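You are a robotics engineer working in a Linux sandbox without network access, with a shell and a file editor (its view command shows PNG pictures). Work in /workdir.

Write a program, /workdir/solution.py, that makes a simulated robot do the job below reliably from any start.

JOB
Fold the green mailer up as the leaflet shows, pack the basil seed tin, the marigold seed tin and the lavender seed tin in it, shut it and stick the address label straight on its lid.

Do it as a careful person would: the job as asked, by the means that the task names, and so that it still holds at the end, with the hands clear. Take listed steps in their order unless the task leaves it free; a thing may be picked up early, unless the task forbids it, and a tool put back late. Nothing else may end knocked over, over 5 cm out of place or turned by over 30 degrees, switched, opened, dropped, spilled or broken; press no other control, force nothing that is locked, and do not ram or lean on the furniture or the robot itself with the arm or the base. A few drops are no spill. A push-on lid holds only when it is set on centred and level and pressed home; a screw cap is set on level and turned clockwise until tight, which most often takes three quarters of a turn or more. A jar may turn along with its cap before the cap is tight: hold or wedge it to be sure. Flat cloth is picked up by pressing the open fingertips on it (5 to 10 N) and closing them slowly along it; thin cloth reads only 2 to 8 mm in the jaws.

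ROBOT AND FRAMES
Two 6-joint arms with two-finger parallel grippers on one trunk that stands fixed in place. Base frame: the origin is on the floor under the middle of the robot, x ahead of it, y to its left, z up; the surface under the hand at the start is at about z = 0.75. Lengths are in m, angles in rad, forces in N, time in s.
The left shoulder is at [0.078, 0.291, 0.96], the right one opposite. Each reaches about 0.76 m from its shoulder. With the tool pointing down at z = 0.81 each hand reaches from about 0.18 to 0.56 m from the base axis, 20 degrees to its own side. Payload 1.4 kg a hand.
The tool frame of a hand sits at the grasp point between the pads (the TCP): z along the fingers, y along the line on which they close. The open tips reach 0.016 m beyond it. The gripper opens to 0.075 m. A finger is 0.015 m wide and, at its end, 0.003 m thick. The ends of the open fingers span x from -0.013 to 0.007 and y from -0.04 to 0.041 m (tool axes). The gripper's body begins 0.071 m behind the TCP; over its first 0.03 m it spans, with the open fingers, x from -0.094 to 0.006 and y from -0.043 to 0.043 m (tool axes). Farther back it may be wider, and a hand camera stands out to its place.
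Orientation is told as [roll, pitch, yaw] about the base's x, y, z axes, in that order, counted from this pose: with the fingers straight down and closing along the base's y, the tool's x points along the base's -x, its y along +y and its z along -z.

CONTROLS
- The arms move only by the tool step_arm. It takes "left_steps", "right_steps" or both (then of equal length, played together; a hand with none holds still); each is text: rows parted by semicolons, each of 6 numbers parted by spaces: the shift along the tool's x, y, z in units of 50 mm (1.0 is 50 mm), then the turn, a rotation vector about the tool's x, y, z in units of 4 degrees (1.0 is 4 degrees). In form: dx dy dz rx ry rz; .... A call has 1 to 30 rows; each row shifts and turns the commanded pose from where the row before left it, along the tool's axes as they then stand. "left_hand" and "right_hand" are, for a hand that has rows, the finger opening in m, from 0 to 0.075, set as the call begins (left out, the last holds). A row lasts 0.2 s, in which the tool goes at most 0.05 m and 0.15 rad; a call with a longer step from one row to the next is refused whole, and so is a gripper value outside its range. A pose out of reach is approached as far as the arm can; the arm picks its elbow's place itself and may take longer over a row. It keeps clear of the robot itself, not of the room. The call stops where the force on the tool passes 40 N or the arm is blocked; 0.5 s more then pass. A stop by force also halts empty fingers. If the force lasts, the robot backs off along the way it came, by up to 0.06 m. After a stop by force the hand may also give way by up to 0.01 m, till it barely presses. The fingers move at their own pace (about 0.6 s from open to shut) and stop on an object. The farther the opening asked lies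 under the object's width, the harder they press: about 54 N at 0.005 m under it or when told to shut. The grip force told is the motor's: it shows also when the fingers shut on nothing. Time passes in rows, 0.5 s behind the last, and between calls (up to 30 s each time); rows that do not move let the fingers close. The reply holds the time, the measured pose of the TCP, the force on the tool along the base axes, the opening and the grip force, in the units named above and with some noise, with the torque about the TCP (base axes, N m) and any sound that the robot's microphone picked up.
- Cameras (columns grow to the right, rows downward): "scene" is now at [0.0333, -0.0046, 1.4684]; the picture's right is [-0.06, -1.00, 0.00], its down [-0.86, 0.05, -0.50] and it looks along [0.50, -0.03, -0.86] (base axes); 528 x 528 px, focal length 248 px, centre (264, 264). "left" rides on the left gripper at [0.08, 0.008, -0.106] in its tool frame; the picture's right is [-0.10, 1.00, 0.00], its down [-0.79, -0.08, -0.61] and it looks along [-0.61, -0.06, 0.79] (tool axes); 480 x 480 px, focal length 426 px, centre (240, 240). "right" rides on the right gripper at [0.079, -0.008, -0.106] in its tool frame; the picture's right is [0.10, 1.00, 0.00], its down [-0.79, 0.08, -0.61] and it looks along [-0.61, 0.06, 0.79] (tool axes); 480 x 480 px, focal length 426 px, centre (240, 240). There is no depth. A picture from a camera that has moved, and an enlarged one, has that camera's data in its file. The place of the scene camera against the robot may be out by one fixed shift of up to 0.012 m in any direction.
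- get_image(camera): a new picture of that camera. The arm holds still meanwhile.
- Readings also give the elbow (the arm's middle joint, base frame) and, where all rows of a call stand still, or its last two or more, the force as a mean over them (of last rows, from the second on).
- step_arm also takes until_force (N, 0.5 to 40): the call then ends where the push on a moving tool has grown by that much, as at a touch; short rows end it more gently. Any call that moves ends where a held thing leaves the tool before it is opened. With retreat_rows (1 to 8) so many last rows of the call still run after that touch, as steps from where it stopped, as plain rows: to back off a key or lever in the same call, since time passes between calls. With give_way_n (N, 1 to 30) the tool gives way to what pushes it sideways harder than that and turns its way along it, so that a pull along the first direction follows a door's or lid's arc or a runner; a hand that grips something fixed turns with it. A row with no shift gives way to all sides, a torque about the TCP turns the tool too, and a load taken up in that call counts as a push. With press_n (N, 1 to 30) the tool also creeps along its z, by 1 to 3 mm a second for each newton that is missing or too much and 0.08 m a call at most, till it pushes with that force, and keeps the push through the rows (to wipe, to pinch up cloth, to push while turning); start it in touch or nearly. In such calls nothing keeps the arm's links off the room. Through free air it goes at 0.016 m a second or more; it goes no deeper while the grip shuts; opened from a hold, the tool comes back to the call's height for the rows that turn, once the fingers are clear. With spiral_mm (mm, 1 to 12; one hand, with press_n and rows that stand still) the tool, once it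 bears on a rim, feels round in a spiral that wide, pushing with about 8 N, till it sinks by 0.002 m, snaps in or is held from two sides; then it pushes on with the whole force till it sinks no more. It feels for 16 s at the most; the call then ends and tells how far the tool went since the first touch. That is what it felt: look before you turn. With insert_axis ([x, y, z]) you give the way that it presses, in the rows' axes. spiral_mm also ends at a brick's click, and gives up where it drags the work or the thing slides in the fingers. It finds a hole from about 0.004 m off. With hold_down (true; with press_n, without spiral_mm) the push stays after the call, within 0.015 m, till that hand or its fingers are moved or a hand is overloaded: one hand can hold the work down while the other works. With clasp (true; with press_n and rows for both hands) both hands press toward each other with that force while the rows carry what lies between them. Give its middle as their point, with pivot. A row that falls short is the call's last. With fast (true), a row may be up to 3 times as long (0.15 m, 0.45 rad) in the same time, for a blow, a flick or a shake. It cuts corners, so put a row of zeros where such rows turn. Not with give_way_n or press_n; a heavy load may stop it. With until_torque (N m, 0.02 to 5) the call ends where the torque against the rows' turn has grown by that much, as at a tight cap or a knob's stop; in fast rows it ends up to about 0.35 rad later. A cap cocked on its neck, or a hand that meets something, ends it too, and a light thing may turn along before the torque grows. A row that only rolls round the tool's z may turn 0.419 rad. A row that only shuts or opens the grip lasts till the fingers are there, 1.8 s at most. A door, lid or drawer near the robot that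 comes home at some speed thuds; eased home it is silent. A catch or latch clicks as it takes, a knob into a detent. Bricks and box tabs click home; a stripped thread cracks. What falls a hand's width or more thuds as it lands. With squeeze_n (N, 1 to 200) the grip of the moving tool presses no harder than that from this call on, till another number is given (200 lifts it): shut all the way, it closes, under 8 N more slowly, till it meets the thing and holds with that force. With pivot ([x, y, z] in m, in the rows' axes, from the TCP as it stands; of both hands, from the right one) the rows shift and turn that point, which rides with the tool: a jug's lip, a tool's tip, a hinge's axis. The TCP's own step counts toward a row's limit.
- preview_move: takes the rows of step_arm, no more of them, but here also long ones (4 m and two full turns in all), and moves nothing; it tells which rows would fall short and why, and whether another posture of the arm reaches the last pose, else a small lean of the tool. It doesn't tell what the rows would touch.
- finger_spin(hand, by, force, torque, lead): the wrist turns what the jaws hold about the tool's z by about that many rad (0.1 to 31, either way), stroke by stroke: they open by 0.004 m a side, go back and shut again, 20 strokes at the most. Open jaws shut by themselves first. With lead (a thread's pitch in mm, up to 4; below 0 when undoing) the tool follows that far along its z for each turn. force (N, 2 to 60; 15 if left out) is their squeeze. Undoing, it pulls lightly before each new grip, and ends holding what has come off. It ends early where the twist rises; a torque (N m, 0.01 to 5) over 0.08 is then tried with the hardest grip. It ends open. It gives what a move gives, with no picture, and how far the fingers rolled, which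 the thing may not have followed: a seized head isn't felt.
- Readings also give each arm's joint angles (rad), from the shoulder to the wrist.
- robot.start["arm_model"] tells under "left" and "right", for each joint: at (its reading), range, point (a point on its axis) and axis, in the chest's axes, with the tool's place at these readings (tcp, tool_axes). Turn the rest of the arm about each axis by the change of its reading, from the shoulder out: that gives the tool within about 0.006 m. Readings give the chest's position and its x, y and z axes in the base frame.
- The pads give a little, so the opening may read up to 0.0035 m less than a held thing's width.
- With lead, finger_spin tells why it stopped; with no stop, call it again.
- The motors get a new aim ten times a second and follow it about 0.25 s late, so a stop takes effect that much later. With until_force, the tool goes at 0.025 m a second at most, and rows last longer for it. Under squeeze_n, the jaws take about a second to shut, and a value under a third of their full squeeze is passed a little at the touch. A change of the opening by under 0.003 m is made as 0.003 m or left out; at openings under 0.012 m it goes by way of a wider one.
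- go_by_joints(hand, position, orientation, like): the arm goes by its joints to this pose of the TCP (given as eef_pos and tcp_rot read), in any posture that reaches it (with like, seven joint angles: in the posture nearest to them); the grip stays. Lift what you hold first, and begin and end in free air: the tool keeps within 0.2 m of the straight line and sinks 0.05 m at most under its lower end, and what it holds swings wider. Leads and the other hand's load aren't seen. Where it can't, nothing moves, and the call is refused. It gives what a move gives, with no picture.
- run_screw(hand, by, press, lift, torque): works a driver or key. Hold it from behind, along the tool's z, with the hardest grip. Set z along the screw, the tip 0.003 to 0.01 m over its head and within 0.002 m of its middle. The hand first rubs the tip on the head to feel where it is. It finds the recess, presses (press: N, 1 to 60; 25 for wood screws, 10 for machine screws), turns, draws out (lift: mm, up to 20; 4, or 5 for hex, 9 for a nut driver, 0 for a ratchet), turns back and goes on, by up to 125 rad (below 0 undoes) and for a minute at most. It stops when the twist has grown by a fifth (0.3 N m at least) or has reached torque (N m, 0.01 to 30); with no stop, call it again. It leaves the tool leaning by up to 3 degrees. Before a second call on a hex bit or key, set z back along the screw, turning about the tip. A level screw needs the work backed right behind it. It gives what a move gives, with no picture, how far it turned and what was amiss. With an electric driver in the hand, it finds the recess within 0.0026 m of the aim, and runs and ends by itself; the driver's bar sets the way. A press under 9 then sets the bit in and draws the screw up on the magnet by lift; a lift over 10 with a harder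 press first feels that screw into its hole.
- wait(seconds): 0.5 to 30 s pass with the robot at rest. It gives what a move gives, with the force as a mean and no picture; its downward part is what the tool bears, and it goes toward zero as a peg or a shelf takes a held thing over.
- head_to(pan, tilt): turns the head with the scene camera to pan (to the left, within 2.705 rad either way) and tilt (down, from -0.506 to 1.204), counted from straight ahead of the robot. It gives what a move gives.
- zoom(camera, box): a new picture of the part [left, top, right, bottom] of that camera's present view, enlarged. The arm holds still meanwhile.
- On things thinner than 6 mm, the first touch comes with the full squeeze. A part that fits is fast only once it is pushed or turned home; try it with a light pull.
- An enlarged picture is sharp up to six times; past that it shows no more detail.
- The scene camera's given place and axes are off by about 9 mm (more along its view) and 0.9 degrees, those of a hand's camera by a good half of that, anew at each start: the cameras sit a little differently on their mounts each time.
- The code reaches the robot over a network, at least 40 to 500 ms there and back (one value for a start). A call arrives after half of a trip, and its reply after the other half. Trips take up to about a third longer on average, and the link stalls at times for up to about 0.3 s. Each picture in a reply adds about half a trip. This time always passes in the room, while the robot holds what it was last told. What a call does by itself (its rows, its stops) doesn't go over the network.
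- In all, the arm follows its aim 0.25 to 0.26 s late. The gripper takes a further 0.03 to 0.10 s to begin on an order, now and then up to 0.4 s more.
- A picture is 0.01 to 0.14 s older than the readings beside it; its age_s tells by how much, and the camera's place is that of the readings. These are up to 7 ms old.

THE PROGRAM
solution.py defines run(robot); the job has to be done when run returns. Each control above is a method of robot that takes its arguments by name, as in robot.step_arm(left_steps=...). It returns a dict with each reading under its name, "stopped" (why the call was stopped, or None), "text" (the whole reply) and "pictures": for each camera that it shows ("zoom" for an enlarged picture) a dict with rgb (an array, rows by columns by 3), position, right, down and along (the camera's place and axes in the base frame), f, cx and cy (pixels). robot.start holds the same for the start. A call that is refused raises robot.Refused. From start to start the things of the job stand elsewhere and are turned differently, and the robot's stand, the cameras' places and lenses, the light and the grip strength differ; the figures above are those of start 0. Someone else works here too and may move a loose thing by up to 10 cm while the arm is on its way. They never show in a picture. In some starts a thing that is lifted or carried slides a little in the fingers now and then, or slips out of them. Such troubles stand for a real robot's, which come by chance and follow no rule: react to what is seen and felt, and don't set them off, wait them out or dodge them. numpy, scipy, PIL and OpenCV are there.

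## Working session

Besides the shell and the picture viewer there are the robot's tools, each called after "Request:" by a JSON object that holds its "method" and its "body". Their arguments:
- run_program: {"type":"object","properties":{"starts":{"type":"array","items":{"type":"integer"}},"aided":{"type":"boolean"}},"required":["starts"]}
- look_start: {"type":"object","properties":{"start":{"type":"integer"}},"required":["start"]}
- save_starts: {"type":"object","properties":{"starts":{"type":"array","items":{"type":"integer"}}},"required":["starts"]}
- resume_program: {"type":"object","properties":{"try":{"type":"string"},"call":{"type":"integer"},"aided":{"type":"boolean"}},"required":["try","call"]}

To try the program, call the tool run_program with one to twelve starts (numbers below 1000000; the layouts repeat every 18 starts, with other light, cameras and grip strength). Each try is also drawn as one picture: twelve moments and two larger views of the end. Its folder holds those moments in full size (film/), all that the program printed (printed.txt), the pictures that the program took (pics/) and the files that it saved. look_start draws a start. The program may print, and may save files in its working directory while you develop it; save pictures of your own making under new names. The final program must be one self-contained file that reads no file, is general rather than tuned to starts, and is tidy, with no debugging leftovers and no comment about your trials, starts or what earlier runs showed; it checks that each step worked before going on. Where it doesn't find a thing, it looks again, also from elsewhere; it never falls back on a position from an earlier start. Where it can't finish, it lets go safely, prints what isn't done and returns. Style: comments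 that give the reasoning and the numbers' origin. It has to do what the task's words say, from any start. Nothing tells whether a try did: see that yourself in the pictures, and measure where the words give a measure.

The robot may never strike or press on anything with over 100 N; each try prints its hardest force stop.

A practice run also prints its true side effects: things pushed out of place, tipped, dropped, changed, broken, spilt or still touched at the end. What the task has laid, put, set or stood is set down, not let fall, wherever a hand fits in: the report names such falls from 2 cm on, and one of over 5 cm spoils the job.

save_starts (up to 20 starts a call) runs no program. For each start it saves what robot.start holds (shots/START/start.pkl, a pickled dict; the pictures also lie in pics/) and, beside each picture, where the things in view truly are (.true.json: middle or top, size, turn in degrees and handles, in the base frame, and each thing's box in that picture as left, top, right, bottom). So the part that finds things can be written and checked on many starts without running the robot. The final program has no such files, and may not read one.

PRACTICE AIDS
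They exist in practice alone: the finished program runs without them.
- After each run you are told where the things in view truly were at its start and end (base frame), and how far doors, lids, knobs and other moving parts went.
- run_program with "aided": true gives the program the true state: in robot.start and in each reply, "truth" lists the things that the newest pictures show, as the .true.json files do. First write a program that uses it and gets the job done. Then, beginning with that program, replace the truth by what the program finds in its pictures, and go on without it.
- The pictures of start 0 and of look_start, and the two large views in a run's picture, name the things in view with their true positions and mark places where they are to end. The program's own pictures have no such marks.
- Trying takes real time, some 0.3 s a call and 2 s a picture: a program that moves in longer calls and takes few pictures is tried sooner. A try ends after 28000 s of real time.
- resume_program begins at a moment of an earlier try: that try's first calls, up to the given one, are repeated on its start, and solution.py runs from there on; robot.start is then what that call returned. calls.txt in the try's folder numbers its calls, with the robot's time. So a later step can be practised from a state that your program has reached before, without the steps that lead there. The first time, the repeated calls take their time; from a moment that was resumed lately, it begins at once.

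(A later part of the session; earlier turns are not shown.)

View /workdir/view/a.png

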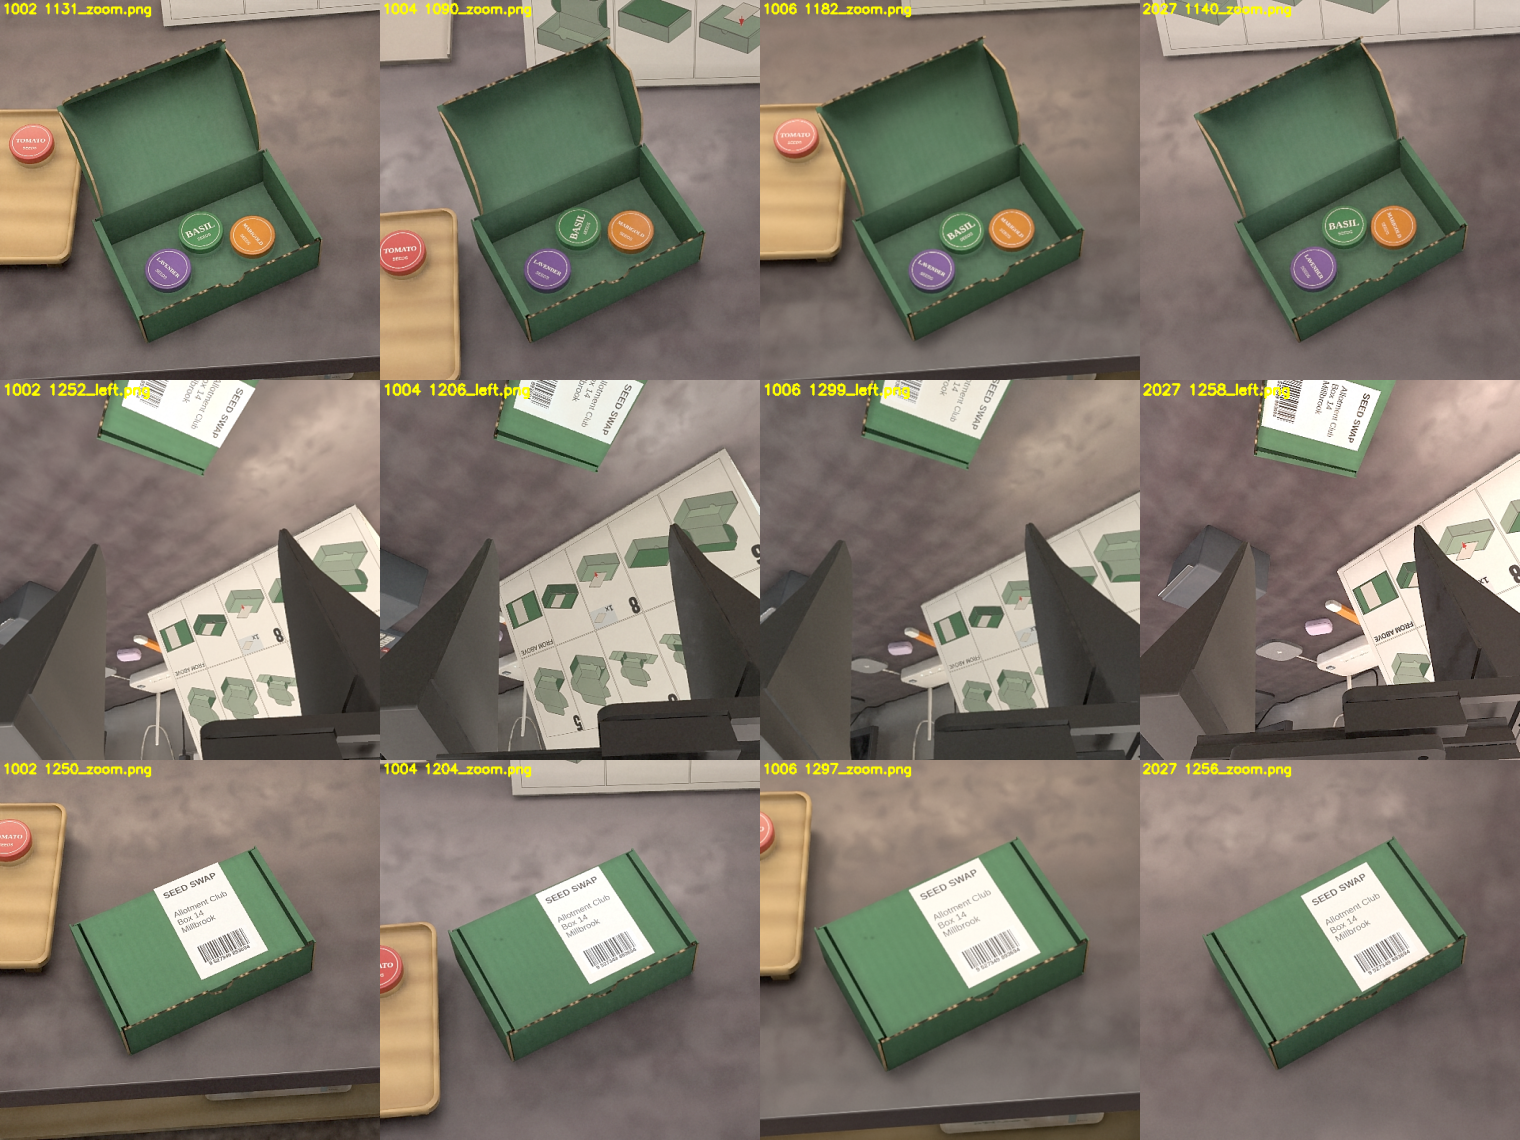

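```bash
cd /workdir && cmp solution.py dev/final_v4.txt && echo same && wc solution.py && ls && ls dev && python3 dev/lint.py
```

```text
same
  2535  16667 131187 solution.py
__pycache__
dev
pics
runs
shots
solution.py
src
src_ctx10
src_ctx11
src_ctx12
src_ctx5
src_ctx6
src_ctx7
src_ctx8
src_ctx9
start0
view
aid.py
aid_old.py
c1.py
c2.py
c3.py
c4.py
c5.py
c6.py
chk.py
cmp.py
e1.py
e2.py
e3.py
e4.py
e5.py
e6.py
e7.py
e8.py
e9.py
ed.py
ends.py
errfit.py
f1.py
f2.py
final.sh
final_v1.txt
final_v2.txt
final_v3.txt
final_v4.txt
flat.py
geo.py
kin.py
lab.py
lib.py
lint.py
mk.sh
mock.py
mont.py
mot.py
off.py
opt.py
p1.py
p2.py
parked.py
pick.py
plan.py
plan.txt
recal.py
rect.py
rep.sh
res.sh
seg.sh
shape.py
t1.py
t2.py
t3.py
t4.py
t5.py
t6.py
t7.py
tail.py
trk.py
v1.py
v2.py
x0.py
x0_old.py
x1.py
x2.py
x3.py
x4.py
x5.py
x6.py
x7.py
x8.py
y1.py
y2.py
z1.py
z2.py
z3.py
z4.py
z5.py
z6.py
z7.py
unused globals set()
unused methods set()
unused attrs set()
2536 lines, longest 156
```

```bash
cd /workdir && nproc && ls -la --time-style=full-iso runs | tail -30; for d in $(ls -d runs/*104* 2>/dev/null); do echo $d; ls --time-style=full-iso -la $d | head -12; done
```

```text
2
drwxr-xr-x   4 agent agent 4096 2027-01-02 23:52:14.121348529 +0000 090_start207
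drwxr-xr-x   4 agent agent 4096 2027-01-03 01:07:09.669146639 +0000 091_start1001
drwxr-xr-x   4 agent agent 4096 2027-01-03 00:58:44.613169320 +0000 091_start1008
drwxr-xr-x   4 agent agent 4096 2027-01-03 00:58:39.033169571 +0000 091_start1012
drwxr-xr-x   4 agent agent 4096 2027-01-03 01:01:13.757162622 +0000 091_start1017
drwxr-xr-x   4 agent agent 4096 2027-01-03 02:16:38.356959428 +0000 092_start1003
drwxr-xr-x   4 agent agent 4096 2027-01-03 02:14:46.336964458 +0000 092_start1005
drwxr-xr-x   4 agent agent 4096 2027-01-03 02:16:18.684960311 +0000 092_start1007
drwxr-xr-x   4 agent agent 4096 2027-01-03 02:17:38.176956741 +0000 092_start1010
drwxr-xr-x   4 agent agent 4096 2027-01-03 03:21:30.812784622 +0000 094_start1007
drwxr-xr-x   4 agent agent 4096 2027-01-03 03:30:53.252759363 +0000 095_start1007
drwxr-xr-x   4 agent agent 4096 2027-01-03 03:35:15.896747568 +0000 096_start1007
drwxr-xr-x   4 agent agent 4096 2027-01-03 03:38:07.628739856 +0000 097_start1007
drwxr-xr-x   4 agent agent 4096 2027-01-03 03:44:40.668722205 +0000 098_start1007
drwxr-xr-x   4 agent agent 4096 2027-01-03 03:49:23.808709489 +0000 099_start1007
drwxr-xr-x   4 agent agent 4096 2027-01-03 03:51:10.292704707 +0000 100_start1007
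drwxr-xr-x   4 agent agent 4096 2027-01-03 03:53:00.152699774 +0000 101_start1007
drwxr-xr-x   4 agent agent 4096 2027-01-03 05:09:43.504493042 +0000 102_start1009
drwxr-xr-x   4 agent agent 4096 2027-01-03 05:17:51.652471120 +0000 102_start1011
drwxr-xr-x   4 agent agent 4096 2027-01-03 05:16:39.052474380 +0000 102_start1013
drwxr-xr-x   4 agent agent 4096 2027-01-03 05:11:56.716487060 +0000 102_start1016
drwxr-xr-x   4 agent agent 4096 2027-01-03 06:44:53.480236614 +0000 103_start1014
drwxr-xr-x   4 agent agent 4096 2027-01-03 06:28:51.640279809 +0000 103_start1015
drwxr-xr-x   4 agent agent 4096 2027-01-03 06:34:43.276264017 +0000 103_start1018
drwxr-xr-x   4 agent agent 4096 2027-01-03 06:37:24.448256779 +0000 103_start1025
drwxr-xr-x   4 agent agent 4096 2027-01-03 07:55:39.420045933 +0000 104_start1002
drwxr-xr-x   4 agent agent 4096 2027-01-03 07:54:50.420048134 +0000 104_start1004
drwxr-xr-x   4 agent agent 4096 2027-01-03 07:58:40.732037791 +0000 104_start1006
drwxr-xr-x   4 agent agent 4096 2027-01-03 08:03:57.668023557 +0000 104_start2027
drwxr-xr-x   2 agent agent 4096 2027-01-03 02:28:47.828926668 +0000 re_092_start1007
runs/104_start1002
total 1280
drwxr-xr-x   4 agent agent    4096 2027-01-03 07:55:39.420045933 +0000 .
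drwxr-xr-x 167 agent agent    4096 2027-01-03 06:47:39.636229152 +0000 ..
-rw-r--r--   1 agent agent   25014 1970-01-01 00:00:00.000000000 +0000 calls.txt
drwxr-xr-x   2 agent agent    4096 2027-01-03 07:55:39.300045939 +0000 film
-rw-r--r--   1 agent agent 1121645 1970-01-01 00:00:00.000000000 +0000 film.png
drwxr-xr-x   2 agent agent   12288 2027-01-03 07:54:47.622563032 +0000 pics
-rw-r--r--   1 agent agent       0 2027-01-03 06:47:38.252115973 +0000 printed.txt
-rw-r--r--   1 agent agent  131187 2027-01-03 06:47:37.944757080 +0000 solution.py
runs/104_start1004
total 1256
drwxr-xr-x   4 agent agent    4096 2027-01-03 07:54:50.420048134 +0000 .
drwxr-xr-x 167 agent agent    4096 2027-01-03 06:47:39.636229152 +0000 ..
-rw-r--r--   1 agent agent   24017 1970-01-01 00:00:00.000000000 +0000 calls.txt
drwxr-xr-x   2 agent agent    4096 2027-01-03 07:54:50.324048138 +0000 film
-rw-r--r--   1 agent agent 1098252 1970-01-01 00:00:00.000000000 +0000 film.png
drwxr-xr-x   2 agent agent   12288 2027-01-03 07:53:59.029471542 +0000 pics
-rw-r--r--   1 agent agent       0 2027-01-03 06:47:39.412229162 +0000 printed.txt
-rw-r--r--   1 agent agent  131187 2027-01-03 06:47:39.081558332 +0000 solution.py
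runs/104_start1006
total 1252
drwxr-xr-x   4 agent agent    4096 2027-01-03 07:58:40.732037791 +0000 .
drwxr-xr-x 167 agent agent    4096 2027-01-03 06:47:39.636229152 +0000 ..
-rw-r--r--   1 agent agent   26009 1970-01-01 00:00:00.000000000 +0000 calls.txt
drwxr-xr-x   2 agent agent    4096 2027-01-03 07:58:40.636037795 +0000 film
-rw-r--r--   1 agent agent 1087887 1970-01-01 00:00:00.000000000 +0000 film.png
drwxr-xr-x   2 agent agent   12288 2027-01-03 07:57:47.476589006 +0000 pics
-rw-r--r--   1 agent agent      76 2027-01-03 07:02:18.860190437 +0000 printed.txt
-rw-r--r--   1 agent agent  131187 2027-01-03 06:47:39.647428312 +0000 solution.py
runs/104_start2027
total 1304
drwxr-xr-x   4 agent agent    4096 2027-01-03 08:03:57.668023557 +0000 .
drwxr-xr-x 167 agent agent    4096 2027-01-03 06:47:39.636229152 +0000 ..
-rw-r--r--   1 agent agent   25155 1970-01-01 00:00:00.000000000 +0000 calls.txt
drwxr-xr-x   2 agent agent    4096 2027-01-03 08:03:57.536023563 +0000 film
-rw-r--r--   1 agent agent 1146110 1970-01-01 00:00:00.000000000 +0000 film.png
drwxr-xr-x   2 agent agent   12288 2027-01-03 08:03:00.687643218 +0000 pics
-rw-r--r--   1 agent agent       0 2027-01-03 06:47:39.832674513 +0000 printed.txt
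-rw-r--r--   1 agent agent  131187 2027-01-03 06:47:39.528273718 +0000 solution.py
```

Request:
{"method": "run_program", "body": {"starts": [2001,2008,2012,2015]}}

```text
start 2001: the program ran to its end; ended at 2310 s after 1100 calls; force stops 0; side effects: none; picture: runs/105_start2001/film.png
truly, at the start (base frame, m): green mailer middle [0.461, -0.066, 0.751], turned -93.0 degrees; basil seed tin middle [0.474, 0.274, 0.782], turned -87.0 degrees; green mailer inside top [0.465, -0.066, 0.752], turned -93.0 degrees; marigold seed tin middle [0.478, 0.198, 0.782], turned -87.0 degrees; lavender seed tin middle [0.55, 0.278, 0.782], turned -87.0 degrees; address label middle [0.524, -0.42, 0.825], turned -90.0 degrees; green mailer front wall middle [0.383, -0.062, 0.751], turned to 0.0 degrees (shut 90.0, open 0.0); green mailer right front ear middle [0.379, -0.168, 0.751], turned to -0.0 degrees (shut 90.0, open 0.0); green mailer right outer wall middle [0.455, -0.177, 0.751], turned to -0.0 degrees (shut 90.0, open 0.0); green mailer right wall top middle [0.454, -0.204, 0.751], turned to 0.0 degrees (shut 90.0, open 0.0); green mailer left front ear middle [0.39, 0.044, 0.751], turned to -0.0 degrees (shut 90.0, open 0.0); green mailer right inner wall middle [0.453, -0.231, 0.751], turned to 0.0 degrees (shut 90.0, open 0.0); green mailer left outer wall middle [0.467, 0.045, 0.751], turned to -0.0 degrees (shut 90.0, open 0.0); green mailer right back ear middle [0.532, -0.176, 0.751], turned to 0.0 degrees (shut 90.0, open 0.0); green mailer back wall middle [0.539, -0.07, 0.751], turned to -0.0 degrees (shut 90.0, open 0.0); green mailer left wall top middle [0.468, 0.072, 0.751], turned to 0.0 degrees (shut 90.0, open 0.0)
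truly, at the end (base frame, m): green mailer middle [0.359, -0.052, 0.751], turned -108.0 degrees; basil seed tin middle [0.382, -0.061, 0.76], turned -98.0 degrees; green mailer inside top [0.363, -0.053, 0.752], turned -108.0 degrees; marigold seed tin middle [0.341, -0.09, 0.76], turned 178.0 degrees; lavender seed tin middle [0.55, 0.278, 0.782], turned -87.0 degrees; address label middle [0.524, -0.42, 0.825], turned -90.0 degrees; green mailer right lid wing middle [0.405, -0.147, 0.855], turned to 93.7 degrees (shut 90.0, open 0.0); green mailer right wall top middle [0.333, -0.131, 0.801], turned to 95.1 degrees (shut 90.0, open 0.0); label feeder middle [0.56, -0.42, 0.787], turned -90.0 degrees; green mailer right outer wall middle [0.332, -0.133, 0.776], turned to 89.5 degrees (shut 90.0, open 0.0); green mailer right inner wall middle [0.334, -0.128, 0.776], turned to 84.6 degrees (shut 90.0, open 0.0); seed tin tray middle [0.514, 0.238, 0.765], turned -87.0 degrees
truly, parts that move: green mailer front wall turns from 90 (shut) to 0 (open) degrees: 0 at the start, 0 to 146.2 on the way, 89.6 at the end; green mailer right front ear turns from 90 (shut) to 0 (open) degrees: -0 at the start, -20.3 to 148.1 on the way, 89.5 at the end; green mailer right outer wall turns from 90 (shut) to 0 (open) degrees: -0 at the start, -0.1 to 90.6 on the way, 89.5 at the end; green mailer right wall top turns from 90 (shut) to 0 (open) degrees: 0 at the start, -1.1 to 95.9 on the way, 95.1 at the end; green mailer left front ear turns from 90 (shut) to 0 (open) degrees: -0 at the start, -20.3 to 148.3 on the way, 89.5 at the end; green mailer right inner wall turns from 90 (shut) to 0 (open) degrees: 0 at the start, 0 to 150.1 on the way, 84.6 at the end; green mailer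 left outer wall turns from 90 (shut) to 0 (open) degrees: -0 at the start, -0.1 to 90.6 on the way, 89.5 at the end; green mailer right back ear turns from 90 (shut) to 0 (open) degrees: 0 at the start, -1.6 to 155.5 on the way, 89.5 at the end
While trying to pack the lavender tin: the left hand does not reach the tray
While trying to pack the lavender tin: the left hand does not reach the tray
While trying to pack the lavender tin: the left hand does not reach the tray
While trying to pack the lavender tin: the left hand does not reach the tray
While trying to pack the lavender tin: the left hand does not reach the tray
While trying to pack the lavender tin: the left hand does not reach the tray
Stopped: could not pack the lavender tin. Not done: pack the lavender tin; shut the lid; press the lid home; stick on the label; press the label flat on the lid

start 2008: the program ran to its end; ended at 2449 s after 1151 calls; force stops 0; side effects: none; picture: runs/105_start2008/film.png
truly, at the start (base frame, m): green mailer middle [0.382, 0.058, 0.751], turned -116.0 degrees; basil seed tin middle [0.402, 0.38, 0.782], turned -88.0 degrees; green mailer inside top [0.385, 0.056, 0.752], turned -116.0 degrees; marigold seed tin middle [0.405, 0.304, 0.782], turned -88.0 degrees; lavender seed tin middle [0.478, 0.383, 0.782], turned -88.0 degrees; address label middle [0.474, -0.32, 0.825], turned -90.0 degrees; green mailer left front ear middle [0.36, 0.188, 0.751], turned to -0.0 degrees (shut 90.0, open 0.0); green mailer left wall top middle [0.443, 0.182, 0.751], turned to 0.0 degrees (shut 90.0, open 0.0); green mailer left outer wall middle [0.431, 0.157, 0.751], turned to -0.0 degrees (shut 90.0, open 0.0); tomato seed tin middle [0.481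, 0.307, 0.782], turned -88.0 degrees; green mailer left inner wall middle [0.455, 0.206, 0.751], turned to 0.0 degrees (shut 90.0, open 0.0); green mailer front wall middle [0.312, 0.093, 0.751], turned to 0.0 degrees (shut 90.0, open 0.0); seed tin tray middle [0.442, 0.344, 0.765], turned -88.0 degrees; label feeder middle [0.51, -0.32, 0.787], turned -90.0 degrees; green mailer left back ear middle [0.498, 0.119, 0.751], turned to 0.0 degrees (shut 90.0, open 0.0); green mailer right front ear middle [0.265, -0.003, 0.751], turned to -0.0 degrees (shut 90.0, open 0.0)
truly, at the end (base frame, m): green mailer middle [0.394, -0.002, 0.751], turned -65.0 degrees; address label middle [0.403, -0.02, 0.8], turned -65.0 degrees; seed tin tray middle [0.442, 0.344, 0.765], turned -88.0 degrees; tomato seed tin middle [0.481, 0.307, 0.782], turned -88.0 degrees; grey mouse scroll wheel middle [0.417, -0.726, 0.777], turned to 0.0 degrees (shut 0.0, open 360.0); label feeder middle [0.51, -0.32, 0.787], turned -90.0 degrees; grey mouse middle [0.4, -0.75, 0.769], turned 145.0 degrees; calculator zero key middle [0.566, -0.544, 0.766], slid to -0.0 (shut 0.0, open 0.002); calculator point key middle [0.566, -0.568, 0.766], slid to -0.0 (shut 0.0, open 0.002); calculator equals key middle [0.566, -0.592, 0.766], slid to -0.0 (shut 0.0, open 0.002); calculator one key middle [0.587, -0.544, 0.766], slid to -0.0 (shut 0.0, open 0.002); calculator two key middle [0.587, -0.568, 0.766], slid to -0.0 (shut 0.0, open 0.002)
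truly, parts that move: green mailer left front ear turns from 90 (shut) to 0 (open) degrees: -0 at the start, -22.9 to 152.8 on the way, 89.5 at the end; green mailer left wall top turns from 90 (shut) to 0 (open) degrees: 0 at the start, -1.4 to 96.1 on the way, 95.3 at the end; green mailer left outer wall turns from 90 (shut) to 0 (open) degrees: -0 at the start, -0.1 to 90.6 on the way, 89.5 at the end; green mailer left inner wall turns from 90 (shut) to 0 (open) degrees: 0 at the start, 0 to 147.2 on the way, 84.4 at the end; green mailer front wall turns from 90 (shut) to 0 (open) degrees: 0 at the start, 0 to 147.1 on the way, 89.3 at the end; green mailer left back ear turns from 90 (shut) to 0 (open) degrees: 0 at the start, -17 to 156 on the way, 89.5 at the end; green mailer right front ear turns from 90 (shut) to 0 (open) degrees: -0 at the start, -22.9 to 150.5 on the way, 89.5 at the end; green mailer back wall turns from 90 (shut) to 0 (open) degrees: -0 at the start, -0 to 145.3 on the way, 91.1 at the end

start 2012: the program ran to its end; ended at 2354 s after 1206 calls; force stops 3, the hardest at 40 N; side effects: sp label is still touched; picture: runs/105_start2012/film.png
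truly, at the start (base frame, m): green mailer middle [0.353, -0.132, 0.751], turned -80.0 degrees; basil seed tin middle [0.35, 0.236, 0.782], turned -88.0 degrees; green mailer inside top [0.357, -0.131, 0.752], turned -80.0 degrees; marigold seed tin middle [0.352, 0.16, 0.782], turned -88.0 degrees; lavender seed tin middle [0.425, 0.238, 0.782], turned -88.0 degrees; address label middle [0.424, -0.47, 0.825], turned -90.0 degrees; green mailer front wall middle [0.276, -0.146, 0.751], turned to 0.0 degrees (shut 90.0, open 0.0); green mailer left front ear middle [0.258, -0.041, 0.751], turned to -0.0 degrees (shut 90.0, open 0.0); green mailer right front ear middle [0.296, -0.251, 0.751], turned to -0.0 degrees (shut 90.0, open 0.0); green mailer left outer wall middle [0.333, -0.023, 0.751], turned to -0.0 degrees (shut 90.0, open 0.0); green mailer right outer wall middle [0.373, -0.241, 0.751], turned to -0.0 degrees (shut 90.0, open 0.0); green mailer back wall middle [0.43, -0.118, 0.751], turned to -0.0 degrees (shut 90.0, open 0.0); green mailer left wall top middle [0.328, 0.004, 0.751], turned to 0.0 degrees (shut 90.0, open 0.0); green mailer right wall top middle [0.378, -0.268, 0.751], turned to 0.0 degrees (shut 90.0, open 0.0); green mailer left back ear middle [0.409, -0.013, 0.751], turned to 0.0 degrees (shut 90.0, open 0.0); green mailer right back ear middle [0.448, -0.223, 0.751], turned to 0.0 degrees (shut 90.0, open 0.0)
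truly, at the end (base frame, m): address label middle [0.192, -0.483, 0.927], turned 13.0 degrees; label feeder middle [0.46, -0.47, 0.787], turned -90.0 degrees; seed tin tray middle [0.389, 0.199, 0.765], turned -88.0 degrees; tomato seed tin middle [0.428, 0.163, 0.782], turned -88.0 degrees; label roll middle [0.575, 0.35, 0.772], turned 180.0 degrees; laminating pouch middle [0.575, 0.52, 0.751], turned -92.0 degrees; calculator zero key middle [0.516, -0.694, 0.766], slid to -0.0 (shut 0.0, open 0.002); calculator point key middle [0.516, -0.718, 0.766], slid to -0.0 (shut 0.0, open 0.002); calculator one key middle [0.537, -0.694, 0.766], slid to -0.0 (shut 0.0, open 0.002)
truly, parts that move: green mailer front wall turns from 90 (shut) to 0 (open) degrees: 0 at the start, 0 to 148.4 on the way, 89.3 at the end; green mailer left front ear turns from 90 (shut) to 0 (open) degrees: -0 at the start, -26.6 to 148.8 on the way, 89.5 at the end; green mailer right front ear turns from 90 (shut) to 0 (open) degrees: -0 at the start, -26.6 to 150.4 on the way, 89.5 at the end; green mailer left outer wall turns from 90 (shut) to 0 (open) degrees: -0 at the start, -0.1 to 90.6 on the way, 89.5 at the end; green mailer right outer wall turns from 90 (shut) to 0 (open) degrees: -0 at the start, -0.1 to 90.6 on the way, 89.5 at the end; green mailer back wall turns from 90 (shut) to 0 (open) degrees: -0 at the start, -0 to 144.9 on the way, 91.2 at the end; green mailer left wall top turns from 90 (shut) to 0 (open) degrees: 0 at the start, -1 to 95.9 on the way, 95.2 at the end; green mailer right wall top turns from 90 (shut) to 0 (open) degrees: 0 at the start, -1.3 to 96 on the way, 95.5 at the end
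While trying to fold up the front wall: a move was stopped: stopped in row 1 (right hand): the force on the tool passed its limit at 40 N (the readings are from after the stop); the commanded pose is now the measured one
While trying to fold up the front wall: a move was stopped: stopped in row 1 (right hand): the force on the tool passed its limit at 40 N (the readings are from after the stop); the commanded pose is now the measured one
While trying to stick on the label: the label is not in the jaws
While trying to stick on the label: the label is not in the jaws
While trying to stick on the label: the label is not in the jaws
While trying to stick on the label: the label is not in the jaws
While trying to stick on the label: the label is nowhere to be seen
While trying to stick on the label: the label is nowhere to be seen
Stopped: could not stick on the label. Not done: stick on the label; press the label flat on the lid

start 2015: the program ran to its end; ended at 2763 s after 1210 calls; force stops 0; side effects: none; picture: runs/105_start2015/film.png
truly, at the start (base frame, m): green mailer middle [0.482, -0.14, 0.751], turned -115.0 degrees; basil seed tin middle [0.507, 0.204, 0.782], turned -86.0 degrees; green mailer inside top [0.486, -0.142, 0.752], turned -115.0 degrees; marigold seed tin middle [0.512, 0.128, 0.782], turned -86.0 degrees; lavender seed tin middle [0.583, 0.21, 0.782], turned -86.0 degrees; address label middle [0.574, -0.47, 0.825], turned -90.0 degrees; green mailer right front ear middle [0.367, -0.204, 0.751], turned to -0.0 degrees (shut 90.0, open 0.0); green mailer right outer wall middle [0.435, -0.241, 0.751], turned to -0.0 degrees (shut 90.0, open 0.0); green mailer right wall top middle [0.423, -0.265, 0.751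], turned to 0.0 degrees (shut 90.0, open 0.0); green mailer right inner wall middle [0.412, -0.29, 0.751], turned to 0.0 degrees (shut 90.0, open 0.0); green mailer front wall middle [0.412, -0.107, 0.751], turned to 0.0 degrees (shut 90.0, open 0.0); green mailer right back ear middle [0.506, -0.27, 0.751], turned to 0.0 degrees (shut 90.0, open 0.0); green mailer back wall middle [0.553, -0.174, 0.751], turned to -0.0 degrees (shut 90.0, open 0.0); green mailer left front ear middle [0.459, -0.011, 0.751], turned to -0.0 degrees (shut 90.0, open 0.0); green mailer left outer wall middle [0.53, -0.04, 0.751], turned to -0.0 degrees (shut 90.0, open 0.0); green mailer right lid wing middle [0.584, -0.295, 0.751], turned to 0.0 degrees (shut 90.0, open 0.0)
truly, at the end (base frame, m): green mailer middle [0.436, 0.005, 0.751], turned -64.0 degrees; address label middle [0.443, -0.017, 0.8], turned -64.0 degrees; label feeder middle [0.61, -0.47, 0.787], turned -90.0 degrees
truly, parts that move: green mailer right front ear turns from 90 (shut) to 0 (open) degrees: -0 at the start, -20.1 to 151.5 on the way, 89.5 at the end; green mailer right outer wall turns from 90 (shut) to 0 (open) degrees: -0 at the start, -0.1 to 90.6 on the way, 89.5 at the end; green mailer right wall top turns from 90 (shut) to 0 (open) degrees: 0 at the start, -1.2 to 96 on the way, 95.3 at the end; green mailer right inner wall turns from 90 (shut) to 0 (open) degrees: 0 at the start, -0.2 to 151.2 on the way, 84.5 at the end; green mailer front wall turns from 90 (shut) to 0 (open) degrees: 0 at the start, 0 to 146.2 on the way, 89.4 at the end; green mailer right back ear turns from 90 (shut) to 0 (open) degrees: 0 at the start, -7 to 155.6 on the way, 89.5 at the end; green mailer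 back wall turns from 90 (shut) to 0 (open) degrees: -0 at the start, -0 to 141.1 on the way, 91.1 at the end; green mailer left front ear turns from 90 (shut) to 0 (open) degrees: -0 at the start, -20.1 to 148 on the way, 89.5 at the end
While trying to pack the basil tin: the basil tin is not seen where it was
```

```bash
cd /workdir && ls runs | sed 's/_start.*//' | sort | uniq -c | sort -k1 -n -r | head -8; ls -la --time-style=full-iso runs | tail -6; wc -l src/*; cat dev/final.sh dev/res.sh dev/rep.sh dev/mk.sh
```

```text
      6 073
      4 105
      4 104
      4 103
      4 102
      4 092
      4 091
      4 090
drwxr-xr-x   4 agent agent 4096 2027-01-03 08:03:57.668023557 +0000 104_start2027
drwxr-xr-x   4 agent agent 4096 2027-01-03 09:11:48.463840742 +0000 105_start2001
drwxr-xr-x   4 agent agent 4096 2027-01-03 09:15:26.599830946 +0000 105_start2008
drwxr-xr-x   4 agent agent 4096 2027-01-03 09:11:49.967840675 +0000 105_start2012
drwxr-xr-x   4 agent agent 4096 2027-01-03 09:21:40.099814173 +0000 105_start2015
drwxr-xr-x   2 agent agent 4096 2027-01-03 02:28:47.828926668 +0000 re_092_start1007
   322 src/a_geo.py
   453 src/b_motion.py
   355 src/c_sight.py
   182 src/c_things.py
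   255 src/d_moves.py
   211 src/e_eyes.py
   833 src/e_job.py
  2611 total
#!/bin/bash
cd /workdir; cat src/a_geo.py src/b_motion.py src/c_sight.py src/c_things.py src/d_moves.py src/e_eyes.py src/e_job.py | grep -v '#D$' > solution.py; python3 -m py_compile solution.py
#!/bin/bash
# res.sh nsteps run/sN ... : build a solution that resumes at the saved step nearest in time and does so many steps
cd /workdir; n=$1; shift; python3 - "$n" "$@" > /tmp/res.py <<'P'
import sys,re
C={}
for p in sys.argv[2:]:
    run,s=p.split('/'); m=re.search(r'SAVED %s call (\d+) t=(\d+)'%s,open('/workdir/runs/%s/log.txt'%run).read()); C[int(m[2])]=p; print(run,'call',m[1],'t',m[2],file=sys.stderr)
print('''class Enough(Exception): pass
_begin=begin
def begin(job,what):
    job.left-=what!=job.was; job.was=what
    if job.left<0: raise Enough
    _begin(job,what)
def run(robot):
    C=%r; p=C[min(C,key=lambda t:abs(t-robot.start['t']))]; j=load(robot,p); j.left=%s; j.was=None; j.nb-=1; j.moves=0; say('resumed',p)
    try: dev_work(j)
    except Enough: pass
'''%(C,sys.argv[1]))
P
dev/mk.sh /tmp/res.py $EXTRA
#!/bin/bash
# short report of a run: rep.sh 078
cd /workdir; for d in runs/$1_*; do echo "## $d"; grep -h '^=====\|^look\|TROUBLE\|^OFF\|^WRONG\|^gauge\|SAYS\|GAVE' $d/log.txt | python3 -c "
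import sys,re
last={};o=''
for l in sys.stdin:
    l=l.rstrip()
    if l.startswith('====='):
        t=''.join(w[:3] for w in l[6:].split() if w not in('fold','the','in','up','over','on'))
        if t!=last.get('t'): o+='\n'+t+':'
        else: o+=' *'
        last['t']=t
    elif l.startswith('look'):
        a=dict(re.findall(r'(\w+)=(-?\d+)',l)); b=re.search(r'box \[ *(-?\d+) +(-?\d+)\] (-?\d+)',l)
        o+=' '+' '.join(k+'='+v for k,v in a.items() if abs(int(v)-int(last.get(k,0)))>2); last.update({k:v for k,v in a.items() if abs(int(v)-int(last.get(k,0)))>2})
        if b and (max(abs(int(b[1])),abs(int(b[2])))>4 or abs(int(b[3]))>2): o+=' [%s %s %s]'%b.groups()
    else: o+=' <'+re.sub(r' R p=.*','',l).strip().replace('approached as far as the arm can','')[:150]+'>'
print(re.sub(' +',' ',o).strip().replace('\n',' | '))
"; tail -n 3 $d/printed.txt 2>/dev/null | grep -i 'error\|Traceback'; done
#!/bin/bash
cd /workdir; cat src/a_geo.py src/b_motion.py src/c_sight.py src/c_things.py src/d_moves.py src/e_eyes.py src/e_job.py dev/aid.py "$@" > solution.py; python3 -m py_compile solution.py
```

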